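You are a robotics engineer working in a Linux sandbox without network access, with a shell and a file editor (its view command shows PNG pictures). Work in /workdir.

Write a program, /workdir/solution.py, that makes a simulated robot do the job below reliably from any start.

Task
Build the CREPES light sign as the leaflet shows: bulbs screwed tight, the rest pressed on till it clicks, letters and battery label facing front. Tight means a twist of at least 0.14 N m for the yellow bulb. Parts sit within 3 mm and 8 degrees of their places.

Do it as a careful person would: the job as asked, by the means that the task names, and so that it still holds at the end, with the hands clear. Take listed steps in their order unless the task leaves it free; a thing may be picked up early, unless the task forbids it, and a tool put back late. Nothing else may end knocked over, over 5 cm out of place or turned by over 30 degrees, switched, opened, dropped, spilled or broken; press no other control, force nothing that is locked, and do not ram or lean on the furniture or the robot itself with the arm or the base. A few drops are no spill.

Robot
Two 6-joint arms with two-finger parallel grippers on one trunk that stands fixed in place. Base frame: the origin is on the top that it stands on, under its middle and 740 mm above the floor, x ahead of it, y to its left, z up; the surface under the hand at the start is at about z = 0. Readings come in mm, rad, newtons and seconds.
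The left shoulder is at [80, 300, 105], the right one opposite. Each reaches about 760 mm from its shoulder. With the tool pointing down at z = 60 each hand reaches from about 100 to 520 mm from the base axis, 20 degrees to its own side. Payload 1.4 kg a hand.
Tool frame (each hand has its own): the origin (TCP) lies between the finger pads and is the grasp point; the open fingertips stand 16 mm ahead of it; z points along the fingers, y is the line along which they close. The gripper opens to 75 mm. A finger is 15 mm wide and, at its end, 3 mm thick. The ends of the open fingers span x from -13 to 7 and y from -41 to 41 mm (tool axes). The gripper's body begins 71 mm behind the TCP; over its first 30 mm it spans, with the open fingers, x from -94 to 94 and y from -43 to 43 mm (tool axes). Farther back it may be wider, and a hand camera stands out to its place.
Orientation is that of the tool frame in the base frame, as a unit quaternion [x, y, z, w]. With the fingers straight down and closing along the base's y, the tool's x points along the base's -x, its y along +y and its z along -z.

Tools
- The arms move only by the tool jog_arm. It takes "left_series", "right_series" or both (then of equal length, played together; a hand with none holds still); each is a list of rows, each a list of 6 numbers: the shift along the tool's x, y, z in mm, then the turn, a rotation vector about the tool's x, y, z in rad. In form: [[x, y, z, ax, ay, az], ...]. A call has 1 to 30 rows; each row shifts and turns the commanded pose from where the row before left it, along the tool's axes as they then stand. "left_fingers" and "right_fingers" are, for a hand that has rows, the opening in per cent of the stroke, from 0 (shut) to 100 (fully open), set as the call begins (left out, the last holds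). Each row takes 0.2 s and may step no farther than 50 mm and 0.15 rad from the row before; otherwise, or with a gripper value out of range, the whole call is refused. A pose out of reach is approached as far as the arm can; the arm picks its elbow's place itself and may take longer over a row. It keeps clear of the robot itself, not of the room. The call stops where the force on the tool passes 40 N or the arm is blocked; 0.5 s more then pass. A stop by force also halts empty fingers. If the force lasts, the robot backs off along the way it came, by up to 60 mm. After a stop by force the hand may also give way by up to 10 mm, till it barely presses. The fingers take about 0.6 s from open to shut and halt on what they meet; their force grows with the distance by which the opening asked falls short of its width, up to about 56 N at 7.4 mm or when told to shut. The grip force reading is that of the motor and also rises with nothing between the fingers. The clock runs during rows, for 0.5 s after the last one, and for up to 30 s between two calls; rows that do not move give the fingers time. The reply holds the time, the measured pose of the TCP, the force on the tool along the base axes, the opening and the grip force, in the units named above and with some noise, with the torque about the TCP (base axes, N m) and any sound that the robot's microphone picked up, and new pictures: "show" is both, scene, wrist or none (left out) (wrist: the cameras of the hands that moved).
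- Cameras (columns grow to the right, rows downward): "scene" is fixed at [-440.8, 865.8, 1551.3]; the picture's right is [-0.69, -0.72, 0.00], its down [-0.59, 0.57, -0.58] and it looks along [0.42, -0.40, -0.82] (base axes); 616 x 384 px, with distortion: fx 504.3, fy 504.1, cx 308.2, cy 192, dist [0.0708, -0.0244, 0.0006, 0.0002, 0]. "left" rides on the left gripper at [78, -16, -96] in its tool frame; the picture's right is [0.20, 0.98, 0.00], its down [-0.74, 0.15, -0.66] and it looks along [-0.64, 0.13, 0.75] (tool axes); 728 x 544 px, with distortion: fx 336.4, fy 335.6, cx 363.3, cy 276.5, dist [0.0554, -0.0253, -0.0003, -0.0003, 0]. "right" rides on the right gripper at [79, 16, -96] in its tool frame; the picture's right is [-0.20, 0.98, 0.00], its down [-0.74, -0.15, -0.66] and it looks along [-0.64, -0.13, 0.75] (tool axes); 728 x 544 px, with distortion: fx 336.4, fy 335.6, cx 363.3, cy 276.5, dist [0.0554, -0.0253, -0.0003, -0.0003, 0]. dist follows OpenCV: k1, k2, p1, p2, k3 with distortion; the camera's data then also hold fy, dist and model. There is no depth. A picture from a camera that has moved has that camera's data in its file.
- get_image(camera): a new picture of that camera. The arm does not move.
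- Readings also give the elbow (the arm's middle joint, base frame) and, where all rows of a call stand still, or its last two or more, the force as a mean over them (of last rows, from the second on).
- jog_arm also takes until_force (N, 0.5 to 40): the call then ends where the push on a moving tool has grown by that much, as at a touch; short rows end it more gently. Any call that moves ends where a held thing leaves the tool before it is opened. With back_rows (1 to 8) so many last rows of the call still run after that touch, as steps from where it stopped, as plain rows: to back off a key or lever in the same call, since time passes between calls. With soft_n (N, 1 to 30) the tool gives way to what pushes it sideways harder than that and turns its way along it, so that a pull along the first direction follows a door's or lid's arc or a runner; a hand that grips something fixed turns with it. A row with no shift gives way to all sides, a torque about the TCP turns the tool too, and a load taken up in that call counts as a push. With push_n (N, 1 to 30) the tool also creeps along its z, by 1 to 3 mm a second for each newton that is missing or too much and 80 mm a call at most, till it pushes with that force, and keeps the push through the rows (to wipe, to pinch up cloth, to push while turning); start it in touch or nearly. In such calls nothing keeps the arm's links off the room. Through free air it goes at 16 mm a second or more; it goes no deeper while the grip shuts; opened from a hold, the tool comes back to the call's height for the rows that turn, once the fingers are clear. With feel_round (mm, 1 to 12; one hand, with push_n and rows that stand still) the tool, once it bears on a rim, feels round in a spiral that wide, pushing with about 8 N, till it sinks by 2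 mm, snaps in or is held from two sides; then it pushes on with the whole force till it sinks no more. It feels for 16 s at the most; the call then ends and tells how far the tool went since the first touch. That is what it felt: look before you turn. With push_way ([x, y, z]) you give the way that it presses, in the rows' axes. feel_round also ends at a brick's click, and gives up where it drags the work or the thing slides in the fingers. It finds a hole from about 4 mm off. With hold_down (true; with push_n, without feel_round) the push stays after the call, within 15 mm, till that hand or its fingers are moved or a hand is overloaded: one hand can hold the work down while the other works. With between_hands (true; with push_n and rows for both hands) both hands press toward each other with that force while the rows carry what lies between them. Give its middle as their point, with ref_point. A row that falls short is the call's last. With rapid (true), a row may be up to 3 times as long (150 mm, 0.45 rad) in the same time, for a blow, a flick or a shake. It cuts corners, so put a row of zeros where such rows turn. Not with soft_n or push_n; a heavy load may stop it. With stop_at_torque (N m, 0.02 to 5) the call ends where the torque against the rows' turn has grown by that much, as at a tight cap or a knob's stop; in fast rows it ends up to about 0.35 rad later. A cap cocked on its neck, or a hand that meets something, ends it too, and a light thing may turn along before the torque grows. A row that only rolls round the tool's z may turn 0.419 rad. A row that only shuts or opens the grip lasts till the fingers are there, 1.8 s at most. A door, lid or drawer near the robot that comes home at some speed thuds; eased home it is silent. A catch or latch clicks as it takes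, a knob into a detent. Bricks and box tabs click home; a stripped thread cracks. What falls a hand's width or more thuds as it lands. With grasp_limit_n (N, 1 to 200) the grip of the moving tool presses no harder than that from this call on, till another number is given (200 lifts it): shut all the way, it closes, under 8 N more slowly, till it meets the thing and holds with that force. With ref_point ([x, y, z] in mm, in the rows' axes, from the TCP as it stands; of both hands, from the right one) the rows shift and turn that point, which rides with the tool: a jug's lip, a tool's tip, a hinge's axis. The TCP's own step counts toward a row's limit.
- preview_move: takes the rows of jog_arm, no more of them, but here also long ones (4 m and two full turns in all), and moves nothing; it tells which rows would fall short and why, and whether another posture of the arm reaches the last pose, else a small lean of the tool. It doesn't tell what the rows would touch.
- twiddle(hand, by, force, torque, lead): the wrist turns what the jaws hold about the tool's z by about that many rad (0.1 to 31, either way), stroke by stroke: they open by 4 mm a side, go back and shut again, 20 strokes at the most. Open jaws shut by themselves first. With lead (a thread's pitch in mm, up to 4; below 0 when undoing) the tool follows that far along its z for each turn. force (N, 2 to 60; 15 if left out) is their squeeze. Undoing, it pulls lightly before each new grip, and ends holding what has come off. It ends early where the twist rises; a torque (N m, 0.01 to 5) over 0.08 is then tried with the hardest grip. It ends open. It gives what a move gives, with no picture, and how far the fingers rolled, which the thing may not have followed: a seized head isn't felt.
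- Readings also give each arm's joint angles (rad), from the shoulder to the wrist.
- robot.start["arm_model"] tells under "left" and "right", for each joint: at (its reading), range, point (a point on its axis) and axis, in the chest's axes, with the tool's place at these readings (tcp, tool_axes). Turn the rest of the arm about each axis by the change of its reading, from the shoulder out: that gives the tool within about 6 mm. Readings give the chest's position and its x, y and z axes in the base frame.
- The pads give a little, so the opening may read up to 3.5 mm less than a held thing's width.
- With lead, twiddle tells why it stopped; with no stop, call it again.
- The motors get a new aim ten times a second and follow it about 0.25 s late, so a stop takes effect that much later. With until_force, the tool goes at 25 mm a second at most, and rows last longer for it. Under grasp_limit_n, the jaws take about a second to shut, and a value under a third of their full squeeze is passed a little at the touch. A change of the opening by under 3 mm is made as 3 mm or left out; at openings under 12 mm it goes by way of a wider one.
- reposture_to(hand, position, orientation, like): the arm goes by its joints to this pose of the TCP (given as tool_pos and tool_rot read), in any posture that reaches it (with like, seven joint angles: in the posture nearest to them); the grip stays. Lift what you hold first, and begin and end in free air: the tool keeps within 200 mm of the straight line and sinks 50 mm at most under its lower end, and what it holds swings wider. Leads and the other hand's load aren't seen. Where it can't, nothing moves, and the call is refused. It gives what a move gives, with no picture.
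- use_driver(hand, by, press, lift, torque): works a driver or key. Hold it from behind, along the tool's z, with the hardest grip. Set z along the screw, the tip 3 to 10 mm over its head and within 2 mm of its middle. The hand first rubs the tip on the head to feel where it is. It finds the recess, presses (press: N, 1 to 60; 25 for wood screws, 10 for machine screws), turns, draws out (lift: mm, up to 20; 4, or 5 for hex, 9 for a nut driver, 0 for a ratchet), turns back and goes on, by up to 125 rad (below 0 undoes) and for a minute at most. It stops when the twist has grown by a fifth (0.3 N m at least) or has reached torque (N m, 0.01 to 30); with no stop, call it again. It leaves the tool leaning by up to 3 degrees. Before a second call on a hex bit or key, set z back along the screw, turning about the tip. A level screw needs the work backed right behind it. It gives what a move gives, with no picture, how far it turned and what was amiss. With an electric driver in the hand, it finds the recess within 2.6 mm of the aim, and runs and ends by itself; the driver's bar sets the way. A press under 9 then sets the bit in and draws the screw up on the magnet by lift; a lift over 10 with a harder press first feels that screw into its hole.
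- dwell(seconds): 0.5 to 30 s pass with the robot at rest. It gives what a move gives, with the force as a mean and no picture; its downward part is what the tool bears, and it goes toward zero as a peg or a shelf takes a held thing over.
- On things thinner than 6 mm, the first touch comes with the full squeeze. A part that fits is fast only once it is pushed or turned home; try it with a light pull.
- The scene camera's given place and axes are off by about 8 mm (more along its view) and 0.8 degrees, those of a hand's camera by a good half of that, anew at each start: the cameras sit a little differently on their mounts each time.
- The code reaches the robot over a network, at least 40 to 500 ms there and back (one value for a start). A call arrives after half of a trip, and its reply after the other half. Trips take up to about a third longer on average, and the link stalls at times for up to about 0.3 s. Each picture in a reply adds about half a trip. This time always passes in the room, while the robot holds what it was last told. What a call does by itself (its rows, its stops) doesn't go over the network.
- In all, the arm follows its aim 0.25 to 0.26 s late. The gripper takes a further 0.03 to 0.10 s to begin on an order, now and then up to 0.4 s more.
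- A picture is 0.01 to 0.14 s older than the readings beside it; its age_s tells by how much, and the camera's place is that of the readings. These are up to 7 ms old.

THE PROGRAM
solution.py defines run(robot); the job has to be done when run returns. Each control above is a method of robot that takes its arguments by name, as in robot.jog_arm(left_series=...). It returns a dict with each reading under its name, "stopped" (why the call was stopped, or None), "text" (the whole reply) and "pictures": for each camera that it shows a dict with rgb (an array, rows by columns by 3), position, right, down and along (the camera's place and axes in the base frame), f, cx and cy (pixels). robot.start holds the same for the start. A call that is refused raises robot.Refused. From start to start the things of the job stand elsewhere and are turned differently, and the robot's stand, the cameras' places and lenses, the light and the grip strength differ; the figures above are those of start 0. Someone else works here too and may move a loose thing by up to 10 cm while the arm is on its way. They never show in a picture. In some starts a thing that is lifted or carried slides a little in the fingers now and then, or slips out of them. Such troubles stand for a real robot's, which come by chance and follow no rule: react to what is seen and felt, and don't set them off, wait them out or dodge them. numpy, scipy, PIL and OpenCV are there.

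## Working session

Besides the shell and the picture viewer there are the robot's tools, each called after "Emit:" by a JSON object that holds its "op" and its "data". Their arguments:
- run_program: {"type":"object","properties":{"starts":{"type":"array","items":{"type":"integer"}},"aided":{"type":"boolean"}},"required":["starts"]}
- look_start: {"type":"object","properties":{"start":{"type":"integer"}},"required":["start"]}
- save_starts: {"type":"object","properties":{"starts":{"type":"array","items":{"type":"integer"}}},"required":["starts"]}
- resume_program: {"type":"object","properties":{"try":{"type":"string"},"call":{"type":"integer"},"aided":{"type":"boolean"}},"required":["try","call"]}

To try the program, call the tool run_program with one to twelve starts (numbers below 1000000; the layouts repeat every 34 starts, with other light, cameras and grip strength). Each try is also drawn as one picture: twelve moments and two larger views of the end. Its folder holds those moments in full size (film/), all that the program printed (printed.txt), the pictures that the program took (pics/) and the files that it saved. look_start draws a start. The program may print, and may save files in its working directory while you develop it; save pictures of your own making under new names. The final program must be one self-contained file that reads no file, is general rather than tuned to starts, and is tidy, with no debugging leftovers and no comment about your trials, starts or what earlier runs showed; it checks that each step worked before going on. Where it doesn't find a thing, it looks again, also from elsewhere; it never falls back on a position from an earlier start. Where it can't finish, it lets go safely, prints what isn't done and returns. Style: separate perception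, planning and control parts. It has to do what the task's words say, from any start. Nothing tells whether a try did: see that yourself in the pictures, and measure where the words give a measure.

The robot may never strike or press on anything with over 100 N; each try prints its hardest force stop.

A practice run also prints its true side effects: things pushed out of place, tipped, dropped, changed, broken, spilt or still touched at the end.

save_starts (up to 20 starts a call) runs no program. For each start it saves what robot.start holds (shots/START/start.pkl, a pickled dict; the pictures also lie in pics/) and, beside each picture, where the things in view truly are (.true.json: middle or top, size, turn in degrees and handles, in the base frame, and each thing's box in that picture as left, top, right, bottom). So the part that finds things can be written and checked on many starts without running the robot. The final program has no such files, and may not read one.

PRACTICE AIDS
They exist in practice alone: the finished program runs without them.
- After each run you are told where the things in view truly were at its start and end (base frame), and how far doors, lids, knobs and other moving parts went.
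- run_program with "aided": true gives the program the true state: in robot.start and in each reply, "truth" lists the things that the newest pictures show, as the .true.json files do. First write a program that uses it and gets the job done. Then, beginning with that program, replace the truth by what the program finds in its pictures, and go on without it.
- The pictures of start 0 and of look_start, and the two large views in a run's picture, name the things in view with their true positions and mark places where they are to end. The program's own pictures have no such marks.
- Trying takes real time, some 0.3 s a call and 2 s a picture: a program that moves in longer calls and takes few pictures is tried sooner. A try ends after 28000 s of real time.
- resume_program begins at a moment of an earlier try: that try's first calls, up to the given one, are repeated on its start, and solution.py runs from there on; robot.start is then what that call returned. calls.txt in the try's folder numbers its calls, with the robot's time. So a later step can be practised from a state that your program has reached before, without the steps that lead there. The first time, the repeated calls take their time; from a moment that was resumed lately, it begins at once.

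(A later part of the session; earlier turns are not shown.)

```bash
cd /workdir; cat src/80*.py src/86*.py
```

```text
# ----------------------------------------------------------------------------------------------
# Control: taking, carrying and putting down
# ----------------------------------------------------------------------------------------------

PARKED = np.array([-0.5, -0.35, 1.2, 1.45, np.pi / 2, 0.0])
DRAG_PRESS, DRAG_FRICTION = 8.0, 0.4


class NoWay(Setback):
    """No free way was found, and nothing has moved."""


@dataclass
class Hold:
    """A part in a hand: its pose in the tool frame as it was gripped, and as it was last seen."""
    arm: Arm
    thing: Thing
    grip: Grip
    gripped: np.ndarray
    in_tool: np.ndarray

    @property
    def pose(self):
        return self.arm.tool @ self.in_tool

    def tool_for(self, frame):
        return frame @ inverse(self.in_tool)


class Mover:
    """Moves the arms and the parts about without touching anything else."""

    def __init__(self, rig, eyes, room):
        self.rig, self.eyes, self.room = rig, eyes, room
        self.hold = None

    def reach(self, arm, *without, coming=()):
        """What an arm can do while the other is parked, leaving some parts out of account."""
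        heights = self.room.heights(without, coming)
        parked, points, _ = arm_chain(OTHER[arm.hand], PARKED)
        for x, y, _ in np.linspace(points[2], parked[:3, 3], 5):
            stamp_column(heights, x, y, 85, WALL)
        return Reach(arm.shape, self.rig.calibration, Terrain(heights))

    def reaches(self, *without, coming=()):
        return {hand: self.reach(arm, *without, coming=coming) for hand, arm in self.rig.arms.items()}

    def move(self, arm, ends, gap=None, look=False, **options):
        """Runs through row ends that should meet nothing."""
        stopped = arm.jog(ends + ends[-1:] * look, gap, look, **options)
        if look and not stopped and arm.astray(ends[-1]):
            arm.resume()
            stopped = "it fell short" if apart(arm.reading, ends[-1])[0] > 20.0 else None
        self.checked(stopped)

    def checked(self, stopped=None):
        """Makes sure that a held part is still there and that the last move was not stopped."""
        hold = self.hold
        if hold and hold.arm.gap < 0.45 * hold.grip.width:
            hold.thing.pose, hold.thing.dropped, self.hold = hold.pose, True, None
            self.room.lose(hold.thing)
            raise Setback(f"the {hold.thing.kind.name} slipped out of the fingers")
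        if stopped:
            raise Setback(f"a move was cut short: {stopped}")

    def travel(self, arm, joints, gap=None, first=(), look=True):
        """Goes through the row ends of first, then by a free way to the joint angles."""
        hold = self.hold if self.hold and self.hold.arm is arm else None
        start = arm_joints(arm.hand, first[-1]) if len(first) else arm.joints
        load = carry(hold.in_tool, hold.thing.kind.shell) if hold else None
        path = self.reach(arm, hold and hold.thing).route(start, joints, max(arm.gap, gap or 0.0), load)
        if path is None:
            raise NoWay(f"no free way for the {arm.hand} arm")
        self.move(arm, [*first, *arm.way(path)], gap, look)
        arm.aim = blend(arm.aim, arm.reading, 0.75)

    def rise(self, arm, height):
        """Raises the hand straight up, if it is lower than that."""
        reach, here = self.reach(arm), arm.tool
        path = [reach.joints(reach.eased(shift(0, 0, step) @ here)) for step in np.arange(0.0, height - here[2, 3], 10.0)]
        if len(path) > 1:
            arm.jog(arm.way(np.clip(path, reach.low, reach.high)))

    def park(self, arm):
        if np.abs(arm.joints - PARKED)[:5].max() > 0.1:
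            self.travel(arm, np.append(PARKED[:5], np.clip(arm.joints[5], -1.0, 1.0)), look=False)

    def working_arm(self, hand):
        self.park(self.rig.arms[OTHER[hand]])
        return self.rig.arms[hand]

    def bring(self, arm, tool, within, tries=2):
        """Corrects the aim till the tool is that near a pose; returns how far off it stays."""
        for _ in range(tries):
            distance, angle = apart(arm.tool, tool)
            if distance < within and angle < within / 80 or distance > 9.0 or arm.strained:
                break
            arm.correct(tool)
        return apart(arm.tool, tool)[0]

    def back_off(self, arm, gap=None, look=False):
        """Opens the fingers, if asked, and draws the hand back along itself."""
        if gap is not None:
            arm.grip(gap)
        here = arm.tool
        ends = arm.line(here, self.reach(arm).eased(here @ shift(0, 0, -BACK_OFF)), STEADY)
        arm.jog(ends + ends[-1:] * look, look=look)

    def come_near(self, hand, thing, source, tool, gap):
        """Goes to just behind a tool pose at a part and measures the part; returns the arm and that pose anew."""
        arm = self.working_arm(hand)
        reach = self.reach(arm, thing)
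        self.travel(arm, reach.joints(reach.eased(tool @ shift(0, 0, -BACK_OFF))), gap)
        found = self.sight(arm, thing, source)
        corrected = thing.pose @ inverse(source) @ tool
        distance, angle = apart(tool, corrected)
        if distance > 16 or angle > 0.25 or reach.room(corrected) < -0.01 or reach.clearance(corrected, gap) < 0.0:
            raise Setback(f"the {thing.kind.name} does not lie as was thought")
        return arm, found @ inverse(source) @ tool

    def sight(self, arm, thing, source):
        """Measures a resting part from nearby and makes sure what it is; returns its pose as this arm sees it."""
        picture, kind = self.eyes.picture(arm), thing.kind
        others = [(other.kind.model, other.pose) for other in self.room.things if other is not thing]
        fit, found = self.eyes.find_nearby(picture, kind, source, others + [(self.eyes.base, self.rig.calibration.base)])
        face_on = abs(unit(picture.camera[:3, 3] - thing.middle) @ source[:3, 1]) > 0.55
        if kind.colour == RED and fit.count > 20 and face_on and thing.credit < np.inf:
            self.room.rename(thing, self.eyes.likeliest_letter(picture, kind, found))
            if thing.kind is not kind:
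                raise Setback(f"the {kind.name} has turned out to be the {thing.kind.name}")
        if fit.support < (0.55 if kind.colour == PALE else 0.4) or fit.count < 20:
            self.room.lose(thing)
            raise Setback(f"the {kind.name} is not where it was")
        if abs(source[2, 3] - nearest_rest(kind, source)[0][2, 3]) < 8:
            self.eyes.learn(picture, fit, at_height(found, nearest_rest(kind, source)[0]))
        found = nearest_rest(kind, picture.camera @ fit.seen_from)[1]
        thing.pose = at_height(found, source)
        return found

    def take(self, thing, transfer):
        """Goes to a part, measures it from nearby and grips it."""
        grip, gap = transfer.grip, opening_for(transfer.grip.width)
        thing.shunned.append((transfer.hand, grip))
        arm, tool = self.come_near(transfer.hand, thing, transfer.source, transfer.source @ grip.tool, gap)
        over = self.reach(arm).eased(tool @ shift(0, 0, -0.75 * BACK_OFF))
        stopped = arm.jog(arm.line(arm.tool, over, SLOW) + arm.line(over, tool, (12.0, 0.04)))
        if not stopped and self.bring(arm, tool, 1.8) < 5.0:
            arm.grip(0.0, grasp_limit_n=thing.kind.squeeze)
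            if abs(arm.gap - grip.width + 1.0) < 5.0:
                astray = to_step(inverse(arm.tool) @ tool) * ([1, 0, 1, 1, 1, 1] if thing.kind.name == "bulb" else
                                                               [1, 0, 1, 0, 1, 0])
                in_tool = from_step(astray) @ inverse(grip.tool)
                self.hold, thing.seat = Hold(arm, thing, grip, in_tool, in_tool), None
                return
        self.back_off(arm, gap)
        raise Setback(f"the {thing.kind.name} was not gripped")

    def regard(self, picture):
        """Measures anew how the held part sits in the fingers, and whether it has slid."""
        hold = self.hold
        near = [(thing.kind.model, thing.pose) for thing in self.room.things
                if thing is not hold.thing and norm(thing.middle - picture.camera[:3, 3]) < 150]
        hold.in_tool, slid = self.eyes.find_held(picture, hold.thing.kind, hold.gripped, near)
        if slid:
            hold.gripped = hold.in_tool

    def lift_clear(self):
        """Raises the held part straight up, out of what it may be caught in; returns whether it is still held."""
        hold = self.hold
        self.rise(hold.arm, hold.arm.tool[2, 3] + np.clip(125.0 - carry(hold.pose, hold.thing.kind.shell)[:, 2].min(), 0.0, 45.0))
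        try:
            self.regard(self.eyes.picture(hold.arm))
            self.checked()
        except Setback as setback:
            print(setback)
        return self.hold is not None

    def carry_over(self, target, lift, over, spare=0.0):
        """Lifts the held part and brings it to that high over a pose, or up to spare higher if there is room."""
        hold, first = self.hold, []
        arm, here, reach = hold.arm, hold.arm.tool, self.reach(hold.arm, hold.thing)
        if lift:
            first += arm.line(here, shift(0, 0, lift) @ here, SLOW)
            first += arm.line(shift(0, 0, lift) @ here, reach.eased(shift(0, 0, lift + 15) @ here), STEADY)
        for height in over + np.linspace(spare, 0.0, 1 + int(spare / 8)):
            tool = reach.eased(hold.tool_for(shift(0, 0, height) @ target))
            if reach.room(tool) > -0.02 and reach.clearance(tool, arm.gap) > LEAST_CLEARANCE:
                break
        self.travel(arm, reach.joints(tool), first=first)

    def put_down(self, target):
        """Sets the held part, which hangs just over a place on the table, down there."""
        hold, arm = self.hold, self.hold.arm
        self.regard(self.eyes.picture(arm))
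        tool, reach = hold.tool_for(shift(0, 0, -1.5) @ target), self.reach(arm, hold.thing)
        if reach.room(tool) < -0.03 or reach.clearance(tool, opening_for(hold.grip.width)) < -6.0:
            raise NoWay(f"the {hold.thing.kind.name} has slid too far to be put down there")
        over = reach.eased(shift(0, 0, 10) @ tool)
        arm.jog(arm.line(arm.tool, over, SLOW) + arm.line(over, tool, (5.0, 0.03)))
        self.checked()
        self.let_go(shift(*(hold.pose - target)[:2, 3], 0) @ target, opening_for(hold.grip.width))

    def abandon(self):
        """Lowers the held part till it meets something, and lets go of it there."""
        hold, arm = self.hold, self.hold.arm
        height = max(carry(hold.pose, hold.thing.kind.shell)[:, 2].min(), 1.0)
        arm.jog(arm.line(arm.tool, shift(0, 0, -height) @ arm.tool, SLOW), until_force=10.0)
        self.let_go(hold.pose, opening_for(hold.grip.width))
        hold.thing.dropped = True
        self.room.lose(hold.thing)

    def let_go(self, frame, gap, seat=None):
        hold, self.hold = self.hold, None
        hold.thing.pose, hold.thing.seat, hold.thing.shunned = frame, seat, []
        self.room.follow_base()
        self.back_off(hold.arm, gap)

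    def drag(self, thing, drag):
        """Presses the shut fingertips on a part, draws it along the table, and measures it where it ends up."""
        arm, tool = self.come_near(drag.hand, thing, thing.pose, drag.tool, 0.0)
        over = shift(0, 0, 12) @ tool
        slide = pose(position=np.outer(np.linspace(0, 1, 2 + int(norm(drag.pull) / 10)), drag.pull) - 2.5 * UP) @ tool
        forces = DRAG_PRESS * (np.outer(ramp(np.arange(len(slide)), 0, 2), DRAG_FRICTION * unit(drag.pull)) - UP)
        pressed = [arm_pose(arm.hand, arm.joints_for(step) + arm.bearing(step, step[:3, 3], force))
                   for step, force in zip(slide, forces)]
        stopped = arm.jog(arm.line(arm.tool, over, SLOW) + paced(np.array([arm.as_read(over), pressed[0]]), (6.0, 0.03))
                          + pressed[:1] + pressed + pressed[-1:])
        thing.pose, thing.shunned = shift(*(arm.tool - tool)[:2, 3], 0) @ thing.pose, []
        here, reach = arm.tool, self.reach(arm, thing)
        over = reach.eased(shift(0, 0, 14) @ here)
        self.move(arm, arm.line(here, over, SLOW) + arm.line(over, reach.eased(over @ shift(0, 0, -25)), STEADY), look=True)
        self.sight(arm, thing, thing.pose)
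        self.checked(stopped)
# ----------------------------------------------------------------------------------------------
# Planning: which part to move next, and how
# ----------------------------------------------------------------------------------------------

NEIGHBOURHOOD = 210.0


def lift_at(thing):
    """How far a part has to go straight up from where it rests."""
    if thing.seat:
        return thing.seat.lead + 8.0
    return 24.0 if thing.kind.name == "bulb" or carry(thing.pose, thing.kind.shell)[:, 2].min() > 15.0 else 12.0


def label_shows(frames):
    """Whether the hands' cameras can see the front of a battery that has these poses."""
    sideways = np.sum(frames[..., :2, 1] * unit(frames[..., :2, 3]), -1) > -0.1
    return sideways & (np.abs(frames[..., 2, 2]) > 0.9) | (frames[..., 2, 1] < -0.9)


class Strategist:
    """Plans transfers and drags for the parts as the room now holds them."""

    def __init__(self, room, kinds, reaches, random):
        self.room, self.kinds, self.reaches, self.random = room, kinds, reaches, random
        self.daring = 0

    def station_at(self, seat, cost=0.0):
        return Station(self.kinds[seat.kind].alike(self.room.calibration.base @ seat.frame), seat.lead + 10.0, cost, seat)

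    def layovers(self, thing, seat=None):
        """The stations at which a part can be left on its way to a seat."""
        kind = thing.kind
        if kind.name == "bulb":
            return [self.station_at(other, 0.5) for other in self.room.empty_seats(kind) if other is not seat]
        present = nearest_rest(kind, thing.pose)[0]
        rests = [rest for number, rest in enumerate(kind.rests) if number < kind.layovers or rest is present]
        stations = [Station(shift(*place, 0) @ SPINS @ rest, 12.0,
                            0.002 * max(0.0, 110.0 - width) + self.random.uniform(0, 0.01 + 0.1 * self.daring))
                    for place, width in self.room.free_spots(thing) for rest in rests if width > 62 or abs(rest[2, 2]) > 0.9]
        if kind.name == "battery" and not thing.oriented:
            for station in stations:
                station.cost += 1.5 * ~label_shows(station.poses)
        return stations

    def _chain(self, thing, layovers, goals, **options):
        here = Station(thing.kind.alike(thing.pose), lift_at(thing), seat=thing.seat)
        return TransferPlanner(thing.kind, self.reaches(thing), here, layovers, goals, thing.shunned, **options).plan()

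    def to_seat(self, things, seat):
        """The part with the cheapest chain of transfers to a seat, and that chain (empty if there is none)."""
        plans = [(*self._chain(thing, self.layovers(thing, seat), [self.station_at(seat)],
                               fewest=2 if seat.kind == "battery" and not thing.oriented else 1), thing) for thing in things]
        _, chain, thing = min(plans, key=lambda plan: (plan[0], foot_distance(plan[2].middle)))
        return thing, chain

    def coming(self, thing):
        """The parts that will be on the base by the time that a part has its turn."""
        seats = self.room.seats[:self.room.seats.index(self.room.empty_seats(thing.kind)[-1])]
        return [Thing(self.kinds[seat.kind], self.room.calibration.base @ seat.frame) for seat in seats]

    def gets_hemmed_in(self, thing):
        """Whether the sign, as it grows, will stand in the way of a part that lies near it or far beyond it."""
        loose = [other for other in self.room.things if not other.seat]
        off_base = np.abs(carry(inverse(self.room.calibration.base), thing.middle)[:2]) - [210.0, 75.0]
        at_risk = off_base.max() < 150.0 or foot_distance(thing.middle) > 560.0
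        return at_risk and not good_grips(self.reaches(*loose, coming=self.coming(thing)), thing.kind, thing.pose)

    def aside(self, thing, place):
        """A transfer that leaves a part lying well away from a place, or None."""
        goals = [station for station in self.layovers(thing) if norm((station.poses[0, :3, 3] - place)[:2]) > NEIGHBOURHOOD + 40.0]
        for station in goals:
            station.cost += 0.5 * (carry(station.poses[0], thing.kind.shell)[:, 2].max() > 45.0)
        chain = goals and self._chain(thing, [], goals, later_reaches=self.reaches(thing, coming=self.coming(thing)))[1]
        return chain[0] if chain else None

    def drag(self, thing, anyhow=False):
        """A drag that brings a lying part to or toward where it can be taken well, or (anyhow) elsewhere; or None."""
        kind, frame = thing.kind, thing.pose
        if kind.name == "bulb" or carry(frame, kind.shell)[:, 2].max() > 45.0 or thing.seat:
            return None
        reaches, later = self.reaches(thing), self.reaches(thing, coming=self.coming(thing))
        planner = DragPlanner(kind, frame, Terrain(self.room.heights([thing])), later, self.random)
        rankings = [planner.to_grips, planner.toward_grips] + [planner.anywhere] * anyhow
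        return next(filter(None, (drag_along(reaches, kind, frame, pull) for ranking in rankings for pull in ranking())), None)

    def neighbours(self, thing, place):
        """The other loose parts near a place, the nearest first."""
        others = [other for other in self.room.things if other is not thing and not other.seat and other.kind.name != "bulb"]
        others.sort(key=lambda other: norm((other.middle - place)[:2]))
        return [other for other in others if norm((other.middle - place)[:2]) < NEIGHBOURHOOD]
```

```bash
cd /workdir; cat src/81*.py src/66*.py
```

```text
# ----------------------------------------------------------------------------------------------
# Control: looking round
# ----------------------------------------------------------------------------------------------

LEAST_CREDIT = 0.22


def table_points(centre, radius, spacing):
    points = np.mgrid[70:830:spacing, -640:641:spacing, 15:16].reshape(3, -1).T.astype(float)
    return points[(foot_distance(points) < 760) & (np.linalg.norm((points - centre)[:, :2], axis=1) < radius)]


class Scout:
    """Takes the cameras to where they can see the table, the base and the parts."""

    def __init__(self, mover, random):
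        self.mover, self.rig, self.eyes, self.room = mover, mover.rig, mover.eyes, mover.room
        self.table, self.clues = Wish(table_points(np.zeros(3), np.inf, 50), 420.0), []
        for arm in self.rig.arms.values():
            self.eyes.find_mount(arm)
        self.finders = {hand: ViewFinder(hand, arm.mount, random) for hand, arm in self.rig.arms.items()}

    def look(self, wish, hands=HANDS):
        """A list with the picture from the best view that can be reached, or an empty one."""
        hands = [hand for hand in hands if not self.mover.hold or self.mover.hold.arm.hand != hand]
        views = [view for hand in hands for view in
                 self.finders[hand].ranked(self.mover.reach(self.rig.arms[hand]), self.rig.arms[hand].joints, wish)]
        for _, hand, joints in sorted(views, key=lambda view: -view[0]):
            wish.tried.append((hand, joints))
            try:
                self.mover.travel(self.mover.working_arm(hand), joints, STROKE)
            except Setback:
                continue
            if self.rig.arms[hand].mount_support < 0.7:
                self.eyes.find_mount(self.rig.arms[hand])
            picture = self.eyes.picture(self.rig.arms[hand])
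            shown = wish.quality(picture.camera[None])[0] * picture.shows(picture.pixels_of(wish.points))
            wish.weights = wish.weights * (1 - 0.8 * shown)
            return [picture]
        return []

    def survey(self):
        """Finds the base, calibrates both arms on it, and maps the parts and the obstacles."""
        pictures = []
        for arm in self.rig.arms.values():
            self.room.landmarks.append(0.93 * arm.tool[:2, 3])
            self.mover.rise(arm, TALLEST + 50)
        for hand in HANDS[:1] * 4 + HANDS[1:] * 4:
            pictures += self.look(self.table, [hand])
        for _ in range(8):
            self._sight_base(pictures)
            if self.rig.calibration.sightings:
                break
            pictures += self.look(self.table)
        else:
            raise Setback("the sign's base was not found")
        for hand in reversed(HANDS):
            pictures += self._calibrate(hand, 380.0, 2)
        self._map(pictures, {})
        for hand in HANDS:
            pictures += self._calibrate(hand, 230.0, max(self._sightings(hand) + 2, 4))
        self._map(pictures, self._study(pictures))
        for _ in range(5):
            if any(map(self.room.lacks, self.eyes.kinds.values())):
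                self.search(self.table)

    def _sightings(self, hand):
        return sum(sighting.hand == hand for sighting in self.rig.calibration.sightings)

    def _sight_base(self, pictures):
        for picture in sorted(pictures, key=lambda picture: -np.sum(picture.looks[BLUE] > 128)):
            fit = self.eyes.search_base(self.eyes.placed(picture))
            if fit:
                self.eyes.learn(picture, fit)

    def _base_wish(self, distance):
        places = np.array(list(product((-250, -195, -70, 70, 195, 250), (-40, 45), [45])), float)
        return Wish(carry(self.rig.calibration.base, places), distance)

    def find_base(self):
        """Finds the base anew when it is not where it was."""
        wish = self._base_wish(380.0)
        for picture in (picture for _ in range(5) for picture in self.look(wish)):
            fit, wish.weights = self.eyes.search_base(picture, [thing for thing in self.room.things if thing.seat]), 1.0
            if fit:
                distance, angle = apart(self.rig.calibration.base, picture.camera @ fit.seen_from)
                if distance > 7.0 or angle > 0.04:
                    self.rig.calibration.release_base()
                self.eyes.learn(picture, fit)
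                self.room.follow_base()
                return

    def _calibrate(self, hand, distance, count):
        """Views the base till a hand has sighted it so many times."""
        wish, pictures = self._base_wish(distance), []
        while self._sightings(hand) < count and len(pictures) < 4:
            wish.weights = 1.0
            new = self.look(wish, [hand])
            if not new:
                break
            self._sight_base(new)
            pictures += new
        return pictures

    def _map(self, pictures, finds, afresh=True):
        if afresh:
            self.room.forget_space()
        for picture in pictures:
            if self._sightings(picture.arm.hand):
                self.room.carve(self.eyes.placed(picture), self.eyes.empty_above(picture, finds.get(picture, [])))

    def _study(self, pictures, any_rest=False):
        """Enters the lacking parts that pictures agree on; returns what each picture showed of them."""
        rests = []
        for kind in filter(self.room.lacks, self.eyes.kinds.values()):
            lost = [thing for thing in self.room.lost if thing.kind is kind]
            usual = [nearest_rest(kind, thing.pose)[0] for thing in lost] or kind.rests[:1]
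            anyhow = any_rest or any(thing.dropped for thing in lost)
            odds = [(rest, 1.0 if any(rest is other for other in usual) else 0.8 * anyhow) for rest in kind.rests]
            rests += [(kind, rest, likely) for rest, likely in odds if likely]
        for picture in pictures:
            for thing in self.eyes.search_parts(self.eyes.placed(picture), self.room.things, rests):
                clue = next((clue for clue in self.clues if clue.is_about(thing)), None)
                if clue:
                    clue.finds.append((picture, thing))
                else:
                    self.clues.append(Clue([(picture, thing)]))
        finds = {}
        for vote, clue, kind in self._votes():
            if vote > LEAST_CREDIT and clue in self.clues and self.room.lacks(kind):
                self.clues.remove(clue)
                best = clue.best(kind)
                if kind.colour != PALE or not self.room.is_taken(best.middle):
                    best.pose[2, 3], best.credit = nearest_rest(kind, best.pose)[0][2, 3], vote
                    self.room.enter(best)
                    for picture, thing in clue.finds:
                        finds.setdefault(picture, []).append(thing)
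        return finds

    def _votes(self):
        """(vote, clue, kind) for the lacking parts; pale ones come last, since glare on the others looks like them."""
        votes = [(clue.vote(kind), clue, kind) for clue in self.clues for kind in filter(self.room.lacks, self.eyes.kinds.values())]
        return sorted((vote for vote in votes if vote[0] > 0), key=lambda vote: (vote[2].colour == PALE, -vote[0]))

    def _study_seats(self, picture):
        """Enters the parts that have gone astray and stand on a seat of theirs."""
        for kind in {thing.kind.name: thing.kind for thing in self.room.lost}.values():
            for seat in self.room.empty_seats(kind):
                place = self.rig.calibration.base @ seat.frame
                height = self.eyes.find_on_seat(picture, kind, seat, place)
                if height is not None and self.room.lacks(kind):
                    self.room.enter(Thing(kind, place @ shift(0, 0, height), seat=seat))

    def look_round(self, wish, any_rest=False):
        """Takes one more view and enters what it shows of lacking parts and of free space."""
        pictures = self.look(wish)
        for picture in pictures:
            self._study_seats(picture)
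        finds = self._study(pictures, any_rest)
        for picture in pictures:
            known = [thing for thing in self.room.things if not thing.seated and self.eyes.confirms(picture, thing)]
            self._map([picture], {picture: finds.get(picture, []) + known}, afresh=False)

    def search(self, wish, any_rest=False):
        """Follows up the best clue to a lacking part; with none, or in vain, looks as wished."""
        known = len(self.room.things)
        for _, clue, kind in [vote for vote in self._votes() if len(vote[1].views) < 2][:1]:
            self.look_round(Wish(carry(clue.best(kind).pose, kind.model.corners), 250.0, tried=clue.views), any_rest)
        if len(self.room.things) == known:
            self.look_round(wish, any_rest)

    def find_lost(self):
        """Looks for the parts that have gone astray, round where they last were."""
        while self.room.lost:
            thing, self.clues = self.room.lost[0], []
            for arm in self.rig.arms.values():
                self.mover.rise(arm, 125.0)
            near, far = (Wish(table_points(thing.middle, radius, radius / 5), 1.1 * radius + 130) for radius in (130, 260))
            for count, wish in enumerate([near] * 3 + [far] * 3):
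                if thing in self.room.lost:
                    self.search(wish, any_rest=count > 0)
            self.room.lost = [other for other in self.room.lost if other.kind is not thing.kind]

    def find(self, kind):
        """Looks over the table till a loose part of a kind is known, and returns those known."""
        self.find_lost()
        for count in range(12):
            if self.room.loose(kind):
                break
            self.search(self.table, any_rest=count % 3 == 2)
        return self.room.loose(kind)

    def read_label(self, thing):
        """Looks at the battery till its label tells its front and top; else the label is on the side not seen."""
        for side in (-1, -1, 1, 1) if thing.upright else (-1, -1):
            face = carry(thing.pose, list(product((-15, 15), [14 * side], (10, 40, 70))))
            if not thing.oriented:
                wish = Wish(face, 210.0, side * thing.pose[:3, 1], tried=thing.views)
                for picture in self.look(wish):
                    fit, frame = self.eyes.find_nearby(picture, thing.kind, thing.pose)
                    labelled = self.eyes.read_label(picture, frame if fit.support > 0.4 else thing.pose)
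                    if labelled is not None:
                        thing.pose, thing.oriented = at_height(labelled, nearest_rest(thing.kind, labelled)[0]), True
        if not thing.oriented and label_shows(thing.pose):
            thing.pose = thing.pose @ pose(turn(2, np.pi))
# ----------------------------------------------------------------------------------------------
# Planning: turning a bulb, and drawing a far part nearer
# ----------------------------------------------------------------------------------------------

SWEEP_STEP = np.radians(5.0)


def sinking(tools, sunk, deepest):
    """The poses of a stroke as they follow the thread down from that deep."""
    depths = sunk + np.arange(len(tools)) * SWEEP_STEP * THREAD_PITCH / (2 * np.pi)
    return pose(position=-np.outer(np.minimum(depths, deepest), UP)) @ tools


def longest_stroke(reach, axis, tool, gap):
    """The poses of the longest clockwise turn that a tool pose can make about a frame's z, from wherever."""
    tools = axis @ pose(turn(2, -SWEEP_STEP * np.arange(144))) @ inverse(axis) @ tool
    free = (reach.room(tools) > 0.05) & (reach.joints(tools)[:, 2] > 0.6)
    free[free] = reach.clearance(tools[free], gap) > 2.0
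    labels, count = ndimage.label(free)
    return tools[labels == 1 + np.argmax(np.bincount(labels)[1:])][:46] if count else tools[:0]


def best_stroke(reaches, bulb, gap, tried):
    """The hand and the tool poses that turn a standing bulb with the fewest strokes and the least lean."""
    options = []
    for hand, lean in product(HANDS, np.radians(np.arange(-48, 49, 4))):
        tool = bulb @ pose(turn(1, np.pi + lean), GLOBE_CENTRE * UP) @ shift(0, 0, -2)
        tools = longest_stroke(reaches[hand], bulb, tool, gap)
        options.append((len(tools) * 0.75 ** tried.count(hand) - 20 * abs(lean), hand, tools))
    return max(options, key=lambda option: option[0])[1:]


@dataclass
class Drag:
    """A tool pose with the shut fingertips on top of a part, and the pull along the table."""
    hand: str
    tool: np.ndarray
    pull: np.ndarray


def pressing_place(kind, frame, way):
    """A flat place on top of a part, so far behind its middle that it does not tip when it is drawn along a way."""
    heights = np.zeros(MAP_SHAPE, np.int16)
    stamp_points(heights, carry(frame, kind.skin))
    low, high = cv2.erode(heights, disc(2)), cv2.dilate(heights, disc(2))
    cells = np.argwhere((low > 0.5 * heights.max()) & (high - low <= 6))
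    places = np.c_[MAP_CORNER + MAP_CELL * (cells + 0.5), heights[tuple(cells.T)] - 1.0]
    wanted = carry(frame, kind.model.middle) - 0.45 * heights.max() * way
    return places[norm(places - wanted, axis=1).argmin()]


def pressing_tools(hand, place):
    """Tool poses in which the shut fingertips touch a place from above, and how awkward each is."""
    outward = place - ARM_FOOT * [1, SIDE[hand], 1]
    aside, tilt, roll = np.mgrid[-0.9:0.91:0.45, -0.9:1.31:0.1, -2:3].reshape(3, -1)
    rotations = turn(2, np.arctan2(outward[1], outward[0]) + aside) @ turn(1, np.pi - tilt) @ turn(2, roll * np.pi / 4)
    front, back = FINGER[0][1:3], FINGER[1][2]
    tips = carry(pose(rotations), [(x, y, FINGER[0][0]) for x in front for y in (-2.8, 2.8)])
    weights = np.exp(-tips[..., 2:] + tips[..., 2:].min(1, keepdims=True))
    lowest = np.sum(tips * weights, 1) / weights.sum(1)
    steep = carry(pose(rotations), [back, 0.0, FINGER[1][0]])[:, 2] > lowest[:, 2] + 8.0
    return pose(rotations, place - lowest)[steep], (np.abs(tilt) + 0.15 * np.abs(aside) + 0.02 * np.abs(roll))[steep]


def drag_along(reaches, kind, frame, pull):
    """The handiest way to draw a part along the table by a pull, or None."""
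    place, options = pressing_place(kind, frame, unit(pull)), []
    for hand, reach in reaches.items():
        tools, costs = pressing_tools(hand, place)
        ends = np.stack([tools, shift(*pull) @ tools])
        roomy = reach.lifting_room(ends, 12.0).min(0) > 0.04
        tools, costs = tools[roomy], costs[roomy]
        if len(tools):
            along = pose(position=np.outer(np.linspace(0, 1, 2 + int(norm(pull) / 25)), pull))[:, None] @ tools
            clear = np.minimum(reach.clearance(along, 0.0).min(0), reach.entry_clearance(tools, 0.0))
            costs = np.where((clear > 3.0) & (reach.room(along).min(0) > 0.04), costs + 0.005 * np.maximum(14 - clear, 0) ** 2, np.inf)
            options.append((costs.min(), Drag(hand, tools[costs.argmin()], pull)))
    cost, drag = min(options, key=lambda option: option[0], default=(np.inf, None))
    return drag if np.isfinite(cost) else None


class DragPlanner:
    """Where a lying part can slide to, and which of these places it had best be drawn to."""

    SPAN, STEP = 45, 10.0

    def __init__(self, kind, frame, terrain, reaches, random):
        self.kind, self.frame, self.terrain, self.reaches = kind, frame, terrain, reaches
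        self.outline = carry(frame, kind.shell) * [1, 1, 0] + 9 * UP
        self.lanes = [np.outer(np.arange(0, 381, 20), turn(2, angle)[:, 0])
                      for angle in (random.uniform() + np.arange(24)) * np.pi / 12]
        self.lanes = [pulls[np.logical_and.accumulate(self._free(pulls))] for pulls in self.lanes]
        self.pulls = np.concatenate([pulls[2:] for pulls in self.lanes])

    def _free(self, pulls):
        present = self.terrain.clearances(self.outline)
        return np.all(self.terrain.clearances(self.outline + pulls[..., None, :]) >= np.minimum(present, np.clip(present.min(), 2.0, 8.0)), -1)

    def _grips(self, pull):
        return min(good_grips(self.reaches, self.kind, shift(*pull) @ self.frame), 6)

    def to_grips(self):
        """The pulls after which the part can be taken well, the best first."""
        options = []
        for pulls in self.lanes:
            grips = [self._grips(pull) for pull in pulls]
            options += [(norm(pulls[k]) / 250.0 - 0.1 * sum(grips[k - 1:k + 1]), pulls[k])
                        for k in range(2, len(pulls)) if min(grips[k - 1:k + 1])]
        return [pull for _, pull in sorted(options, key=lambda option: option[0])]

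    def toward_grips(self):
        """The pulls that shorten the way, round what lies between, to a place where it can be taken well."""
        grid = self.STEP * np.moveaxis(np.mgrid[-self.SPAN:self.SPAN + 1, -self.SPAN:self.SPAN + 1, :1][..., 0], 0, -1)
        free = np.array([self._free(row) for row in grid])
        labels = ndimage.label(free, np.ones((3, 3)))[0]
        steps = np.full(free.shape, np.inf)
        for cell in 3 * np.argwhere((labels == labels[self.SPAN, self.SPAN])[::3, ::3]):
            steps[tuple(cell)] = 0.0 if self._grips(grid[tuple(cell)]) > 2 else np.inf
        for _ in range(2 * self.SPAN):
            steps = np.minimum(steps, ndimage.minimum_filter(np.where(free, steps, np.inf), 3) + 1)
        left = steps[tuple(self.SPAN + np.round(self.pulls[:, :2] / self.STEP).astype(int).T)]
        return [self.pulls[k] for k in np.argsort(left) if left[k] < steps[self.SPAN, self.SPAN] - 3]

    def anywhere(self):
        """All pulls, the long ones that end at a handy distance from an arm first."""
        handiness = -np.abs(foot_distance(carry(self.frame, self.kind.model.middle) + self.pulls) - 360.0)
        return self.pulls[np.argsort(-handiness - 0.5 * np.minimum(norm(self.pulls, axis=1), 240.0))]
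```

```bash
cd /workdir; cat src/75*.py
```

```text
# ----------------------------------------------------------------------------------------------
# Perception with the hands' cameras
# ----------------------------------------------------------------------------------------------

BODY_ROW = 435
COLOUR_HEIGHTS = {RED: 20.0, YELLOW: 50.0, PALE: 24.0}
# The steps (mm and rad, in the tool frame) by which a held part may have slid and turned.
SHORT_SLIDES = [(x, 0, z, 0, pitch, 0) for x, z, pitch in ((0, 0, 0), (0, 0, 0.2), (0, 0, -0.2), (7, 3, 0), (-7, 3, 0), (0, 7, 0))]
LONG_SLIDES = [(x, 0, z, 0, pitch, 0) for pitch in (0, 0.4, -0.4, 0.9, -0.9)
               for x, z in ((0, 0), (0, 14), (0, 27), (14, 8), (-14, 8), (14, 21), (-14, 21), (27, 12), (-27, 12))]
LONG_SLIDES += [(0, 0, 0, x, 0, z) for x, z in ((0.17, 0), (-0.17, 0), (0, 0.17), (0, -0.17))]


@dataclass(eq=False)
class Thing:
    """A part of the kit: where it was last seen, how credibly, and the grips and views already tried on it."""
    kind: Kind
    pose: np.ndarray
    credit: float = 1.0
    seat: Seat = None
    seated: bool = False
    oriented: bool = False
    dropped: bool = False
    shunned: list = field(default_factory=list)
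    views: list = field(default_factory=list)

    @property
    def middle(self):
        return carry(self.pose, self.kind.model.middle)

    @property
    def upright(self):
        return abs(self.pose[2, 2]) > 0.9


@dataclass(eq=False)
class Clue:
    """What pictures have shown at one place, as (picture, thing), and the views that were aimed at it."""
    finds: list
    views: list = field(default_factory=list)

    def is_about(self, thing):
        first = self.finds[0][1]
        return first.kind.colour == thing.kind.colour and norm(first.middle - thing.middle) < 35

    def vote(self, kind):
        return sum(thing.credit for _, thing in self.finds if thing.kind is kind)

    def best(self, kind):
        return max((thing for _, thing in self.finds if thing.kind is kind), key=lambda thing: thing.credit)


def nearest_rest(kind, frame):
    """The rest that is most like a pose, and that pose made to lie so, at its own height."""
    ups = np.array([rest[2, :3] for rest in kind.rests])
    up = frame[2, :3]
    if kind.round:
        ups = ups @ turn(2, np.arctan2(up[1], up[0]) - np.arctan2(ups[-1, 1], ups[-1, 0])).T
    index = np.argmax(ups @ up)
    rotation = swing(frame[:3, :3] @ ups[index], UP) @ frame[:3, :3]
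    return kind.rests[index], pose(rotation, carry(frame, kind.model.middle) - rotation @ kind.model.middle)


class Eyes:
    """Takes pictures with the true camera poses, and finds and measures things in them."""

    def __init__(self, rig, kinds):
        self.rig, self.calibration, self.kinds = rig, rig.calibration, kinds
        self.base, self.globe = base_model(), globe_model()
        self.base_skin = self.base.skin(4)
        self.fingers = {side: fingers_model([side], 0.0) for side in (-1, 1)}

    def find_mount(self, arm):
        """Finds the camera's true place on the gripper from the outline of the open fingers."""
        picture = Picture(self.rig.shot(arm.hand))
        picture.hidden[BODY_ROW:] = 1
        guess, model = inverse(picture.given) @ arm.reading, fingers_model((-1, 1), arm.gap)
        spread = spread_of(4.0, 0.3, inverse(guess)[:3, 3])
        starts = [shift(x, y, 0) @ guess for x, y in ((0, 0), (5, 0), (-5, 0), (0, 5), (0, -5))]
        fit = max((fit_model(model, picture, guess, spread, [16, 10, 6, 3, 1.5], start=start) for start in starts),
                  key=lambda fit: fit.support)
        if arm.mount is None or fit.support > arm.mount_support:
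            arm.mount, arm.mount_support = inverse(fit.seen_from), fit.support

    def picture(self, arm, wait=False):
        """A picture in which the robot's own parts are marked."""
        picture = Picture(self.rig.shot(arm.hand, wait))
        picture.arm, picture.joints, picture.gap = arm, arm.joints, arm.gap
        self.placed(picture)
        picture.hidden[BODY_ROW:] = 1
        for link in self.rig.links(arm):
            picture.cover(carry(inverse(picture.camera), link), 2)
        picture.body = picture.hidden.copy()
        for side in (-1, 1):
            rings = finger_rings(FINGER + [FINGER_ROOT], side) + [0, side * arm.gap / 2, 0]
            for k in range(len(rings) - 1):
                picture.cover(carry(inverse(arm.mount), rings[k:k + 2].reshape(-1, 3)), 4)
        return picture

    def placed(self, picture):
        picture.tool = self.calibration.true_tool(picture.arm.hand, picture.joints)
        picture.camera = picture.tool @ picture.arm.mount
        return picture

    def measure(self, picture, model, guess, spread, reaches, others=(), start=np.eye(4)):
        """Fits a model that stands in the room; others are (model, pose) that may hide it; start is a first step."""
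        into = inverse(picture.camera)
        lever = adjoint(inverse(guess) @ picture.tool)
        spread = spread + lever @ self.calibration.doubt(picture.arm.hand, picture.joints) @ lever.T
        blockers = [(other, into @ at) for other, at in others]
        return fit_model(model, picture, into @ guess, spread, reaches, blockers, into @ guess @ start)

    def measure_base(self, picture, others):
        """Fits the base from nearby, and from a little to each side if that does not meet its edges well."""
        fits = [self.measure(picture, self.base, self.calibration.base, spread_of(1.0, 0.2), [14, 9, 6, 3, 2, 1.5], others)]
        if fits[0].support < 0.7:
            fits += [self.measure(picture, self.base, self.calibration.base, spread_of(3.0, 0.4), [6, 3, 2, 1.5], others,
                                  shift(x, y, 0)) for x, y in ((4, 0), (-4, 0), (0, 4), (0, -4))]
        return max(fits, key=lambda fit: fit.support + 0.03 * (fit is fits[0]))

    def measure_resting(self, picture, kind, guess, slack, reaches, others=()):
        """Fits a part that may have slid and turned on what it rests on; returns the fit and its pose."""
        spin = 0.1 if kind.round and guess[2, 2] > 0.9 else slack
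        spread = spread_of([slack, slack, 1], [0.7, 0.7, spin], kind.model.middle, guess[:3, :3].T)
        fit = self.measure(picture, kind.model, guess, spread, reaches, others)
        return fit, nearest_rest(kind, picture.camera @ fit.seen_from)[1]

    def measure_held(self, picture, model, guess, shifts, turns, reaches, others):
        """Fits a model between the fingers; the guess and its deviations (mm, degrees) are in the tool frame."""
        into, spread = inverse(picture.arm.mount), spread_of(shifts, turns, inverse(guess)[:3, 3], guess[:3, :3].T)
        blockers = [(self.fingers[side], into @ shift(0, side * picture.gap / 2, 0)) for side in (-1, 1)]
        blockers += [(other, inverse(picture.camera) @ at) for other, at in others]
        hidden, picture.hidden = picture.hidden, picture.body
        fit = fit_model(model, picture, into @ guess, spread, reaches, blockers)
        picture.hidden = hidden
        return fit

    def find_nearby(self, picture, kind, guess, others=()):
        """Fits a resting part that may be a finger's width from the guess; returns the fit and its pose."""
        near = [(model, at) for model, at in others if norm((at - guess)[:3, 3]) < 150 + norm(model.high)]
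        tries = [self.measure_resting(picture, kind, guess, 6.0, [20, 14, 9, 6, 3, 2], near)]
        if tries[0][0].support < 0.7:
            tries += [self.measure_resting(picture, kind, shift(x, y, 0) @ guess, 5.0, [14, 9, 6, 3, 2], near)
                      for x, y in ((10, 0), (-10, 0), (0, 10), (0, -10))]
        return max(tries, key=lambda found: found[0].support * min(found[0].count, 40))

    def find_on_seat(self, picture, kind, seat, place):
        """How high over a seat, which has that pose, a part stands on it; None if none does."""
        model, heights = (self.globe, (0.0, -THREAD_LENGTH)) if kind.name == "bulb" else (kind.model, (2.0, seat.lead))
        fit = max((self.measure(picture, model, place @ shift(0, 0, height), spread_of([0.5, 0.5, 5], 0.5),
                                [14, 9, 6, 3, 2, 1.5]) for height in heights), key=lambda fit: fit.support * fit.count)
        offset = carry(inverse(place) @ picture.camera @ fit.seen_from, model.middle) - model.middle
        standing = norm(offset[:2]) < 6.0 and min(heights) - 6.0 < offset[2] < max(heights) + 6.0
        return offset[2] if standing and fit.support > 0.45 and fit.count > 20 else None

    def find_held(self, picture, kind, gripped, others):
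        """A held part's pose in the tool frame, and whether it has slid since it was gripped."""
        def fitted(step, shifts, turns, reaches):
            guess, turns = from_step(np.array(step, float)) @ gripped, np.multiply(turns, 0.3 if kind.name == "bulb" else 1.0)
            return self.measure_held(picture, kind.model, guess, shifts, turns, reaches, others)

        def merit(fit):
            return fit.support * fit.count

        firm = loose = fitted(np.zeros(6), [1.5, 0.7, 1.5], [1.0, 1.5, 1.0], [9, 6, 3, 2, 1.5])
        for enough, steps, twist in ((0.7, SHORT_SLIDES, 1.5), (0.5, LONG_SLIDES, 5.0)):
            if loose.support < enough:
                leeway = [6.0, 0.7, 6.0], [twist, 12.0, twist]
                likely = sorted(steps, key=lambda step: -merit(fitted(step, *leeway, [16, 6])))[:4]
                loose = max([loose] + [fitted(step, *leeway, [16, 10, 6, 3, 2, 1.5]) for step in likely], key=merit)
        slid = loose.support > firm.support + 0.2 and loose.count > firm.count
        return picture.arm.mount @ (loose if slid else firm).seen_from, slid

    def confirms(self, picture, thing):
        """Whether a picture shows a known part where it is thought to be."""
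        return self.measure_resting(picture, thing.kind, thing.pose, 2.0, [4, 2])[0].support > 0.55

    def empty_above(self, picture, things):
        """For each pixel, the height down to which it is known to look through empty space."""
        into, floor = inverse(picture.camera), np.full(picture.hidden.shape, 255, np.uint8)
        blue = cv2.dilate(cv2.morphologyEx(np.uint8(picture.looks[BLUE] > 128), cv2.MORPH_CLOSE, disc(22)), disc(6))
        shapes = [(carry(self.calibration.base, self.base_skin[::7]), HIGH_STEP, blue)]
        shapes += [(points, points[:, 2].max() - 3, 1) for points in (carry(thing.pose, thing.kind.shell) for thing in things)]
        rim = np.c_[arc(0, 0, 36, 36, 0, 330, 12), np.full(12, 0.7 * BLOCK_TOP - BLOCK_FLOOR)]
        block = [thing.pose[:3, 3] + rim for thing in things if thing.kind.name == "bulb" and thing.upright]
        if block and np.ptp(block, (0, 1)).max() < 200:
            shapes.append((np.vstack(block), BLOCK_TOP, 1))
        for points, top, fitting in sorted(shapes, key=lambda shape: -shape[1]):
            outline = np.zeros_like(floor)
            picture.cover(carry(into, points), 5, outline)
            floor[(outline & fitting) > 0] = min(top, 255)
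        floor[cv2.morphologyEx(np.uint8(picture.looks[TABLE] > 128), cv2.MORPH_OPEN, disc(2)) > 0] = 0
        return cv2.morphologyEx(floor, cv2.MORPH_OPEN, disc(3))

    def learn(self, picture, fit, expected=None):
        self.calibration.learn(picture.arm.hand, picture.joints, picture.arm.mount, fit, expected)
        self.placed(picture)

    def search_base(self, picture, standing=()):
        """Looks for the base, with some parts standing on it, near its known place if it has one; returns a fit or None."""
        if self.calibration.sightings:
            known = self.calibration.base
            centre, half, turns = known[:3, 3] + 45.0 * UP, 350.0, [heading(known) + np.radians(np.arange(-12, 13, 3))]
        else:
            blue = patches((picture.looks[BLUE] > 128) & (picture.hidden == 0))
            flats = [flat for flat in (laid_flat(picture, patch, 45.0) for patch in blue) if foot_distance(flat[0]) < 700]
            centre, area = max(flats, key=lambda flat: flat[1], default=(None, 0.0))
            if area < 35000:
                return None
            half, turns = 400.0, np.radians(np.arange(0, 360, 4)).reshape(2, -1)
        on_top = cv2.dilate(np.uint8(picture.looks[[RED, YELLOW]].max(0) > 128), disc(3)) * bool(standing)
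        overhead = Overhead(picture, BLUE, picture.hidden | on_top, centre, half, 5.0)
        matches = [overhead.best(self.base, self.base_skin, np.eye(4), yaws) for yaws in turns]
        for thing in standing:
            picture.cover(carry(inverse(picture.camera) @ matches[0].pose @ thing.seat.frame, thing.kind.shell), 6)
        fits = [fit_model(self.base, picture, inverse(picture.camera) @ match.pose, spread_of(15, 3), [20, 14, 9, 6, 3, 2])
                for match in matches if match.shown > 0.4 and match.agreement > 0.4]
        fits = [fit for fit in fits if fit.support > 0.55 and fit.count > 150 and self._ends_agree(picture, fit)]
        return max(fits, key=lambda fit: fit.support, default=None)

    def _ends_agree(self, picture, fit):
        """Whether the blue ends where the fitted base does; its sockets alone would also fit one place along."""
        eye, votes = inverse(fit.seen_from)[:3, 3], []
        for end, (xs, zs, blue) in product((-1, 1), (((185, 200), [HIGH_STEP], True), ((235, 255), [0, HIGH_STEP], False))):
            points = np.array(list(product(np.multiply(end, xs), (22, 35, 55, 68), zs)), float)
            pixels = picture.project(carry(fit.seen_from, points))
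            on_base = self.base.first_hit(np.tile(eye, (len(points), 1)), unit(points - eye)) != NOTHING
            shown = picture.shows(pixels) & (on_base == blue)
            votes.append(None if shown.sum() < 3 else (picture.look_of(BLUE, pixels)[shown].mean() > 0.5) == blue)
        expected = self.calibration.sightings and apart(self.calibration.base, picture.camera @ fit.seen_from)[0] < 25
        return False not in votes and (all(votes[:2]) or all(votes[2:]) or bool(expected))

    def search_parts(self, picture, known, rests):
        """Parts, other than the known ones, in a picture from afar; rests lists (kind, rest, how likely)."""
        taken, found = np.zeros_like(picture.hidden), []

        def take(thing):
            picture.cover(carry(inverse(picture.camera) @ thing.pose, thing.kind.shell), 3, taken)

        for thing in known:
            take(thing)
        for colour in {kind.colour for kind, _, _ in rests}:
            for pixels in patches((picture.looks[colour] > 128) & (picture.hidden == 0) & (taken == 0)):
                while len(pixels) > 40:
                    centre, area = laid_flat(picture, pixels, COLOUR_HEIGHTS[colour])
                    steep = unit(picture.camera[:3, 3] - centre)[2] > 0.45
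                    if not (steep and area < (7000 if colour == PALE else 14000) and foot_distance(centre) < 860):
                        break
                    overhead = Overhead(picture, colour, taken, centre, 95 + area / 200, 2.5)
                    thing = self._identify(picture, overhead, [rest for rest in rests if rest[0].colour == colour
                                                               and area > rest[0].least_area])
                    if thing is None:
                        break
                    found.append(thing)
                    take(thing)
                    pixels = pixels[taken[pixels[:, 1], pixels[:, 0]] == 0]
        return found

    def _identify(self, picture, overhead, rests):
        """The part that explains a patch best, or None."""
        options = [(overhead.best(kind.model, kind.skin, rest, kind.yaws(rest)), kind, odds) for kind, rest, odds in rests]
        options.sort(key=lambda option: -option[0].gain * option[2])
        best, best_score = None, 0.0
        for match, kind, odds in options[:3]:
            if match.shown < 0.6 or match.agreement < 0.35 or match.gain < 0.85 * options[0][0].gain * options[0][2]:
                continue
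            fit, frame = self.measure_resting(picture, kind, match.pose, 4.0, [6, 4, 3, 2])
            score = match.gain * odds * np.sqrt(fit.support)
            if fit.support > 0.45 and score > best_score and self._stands_alone(picture, kind, frame):
                sight = overhead.eye - frame[:3, 3]
                clarity = match.shown ** 6 * unit(sight)[2] ** 2 * 300.0 / max(np.linalg.norm(sight), 300.0)
                best, best_score = Thing(kind, frame, fit.support * odds * clarity), score
        return best

    @staticmethod
    def _stands_alone(picture, kind, frame):
        """Whether a pale part has the table round it, unlike a pale patch on something else."""
        if kind.colour != PALE:
            return True
        points, near, far = carry(inverse(picture.camera) @ frame, kind.shell), *np.zeros((2,) + picture.hidden.shape, np.uint8)
        picture.cover(points, 5, near)
        picture.cover(points, 14, far)
        ring = (far > near) & (picture.hidden == 0)
        return ring.any() and np.mean((picture.looks[STEEL] > 128)[ring] & (picture.looks[PALE] < 128)[ring]
                                      & (picture.looks[BLACK] < 128)[ring]) > 0.7

    def likeliest_letter(self, picture, kind, frame):
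        """Which letter a close picture shows at a pose, given what it was taken for."""
        middle = carry(frame, kind.model.middle)
        overhead = Overhead(picture, RED, picture.hidden, middle, 110.0, 2.5)
        rest = shift(*-middle[:2], 0) @ frame
        gains = {other.name: overhead.best(other.model, other.skin, rest, [0.0]).gain + 120.0 * (other is kind)
                 for other in self.kinds.values() if other.colour == RED}
        return self.kinds[max(gains, key=gains.get)]

    def read_label(self, picture, frame):
        """The battery's pose with its label in front and the label's band on top; None if no band shows."""
        band = np.mgrid[-13:14:3, -14:-13, 42:70:2].reshape(3, -1).T
        best, most = None, 0.12
        for rotation in (np.eye(3), turn(0, np.pi), turn(1, np.pi), turn(2, np.pi)):
            middle = self.kinds["battery"].model.middle
            option = frame @ shift(*middle) @ pose(rotation) @ shift(*-middle)
            pixels = picture.pixels_of(carry(option, band))
            facing = unit(picture.camera[:3, 3] - carry(option, band.mean(0))) @ -option[:3, 1]
            share = np.mean(picture.look_of(GREEN, pixels) * picture.shows(pixels))
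            if facing > 0.2 and share > most:
                best, most = option, share
        return best
```

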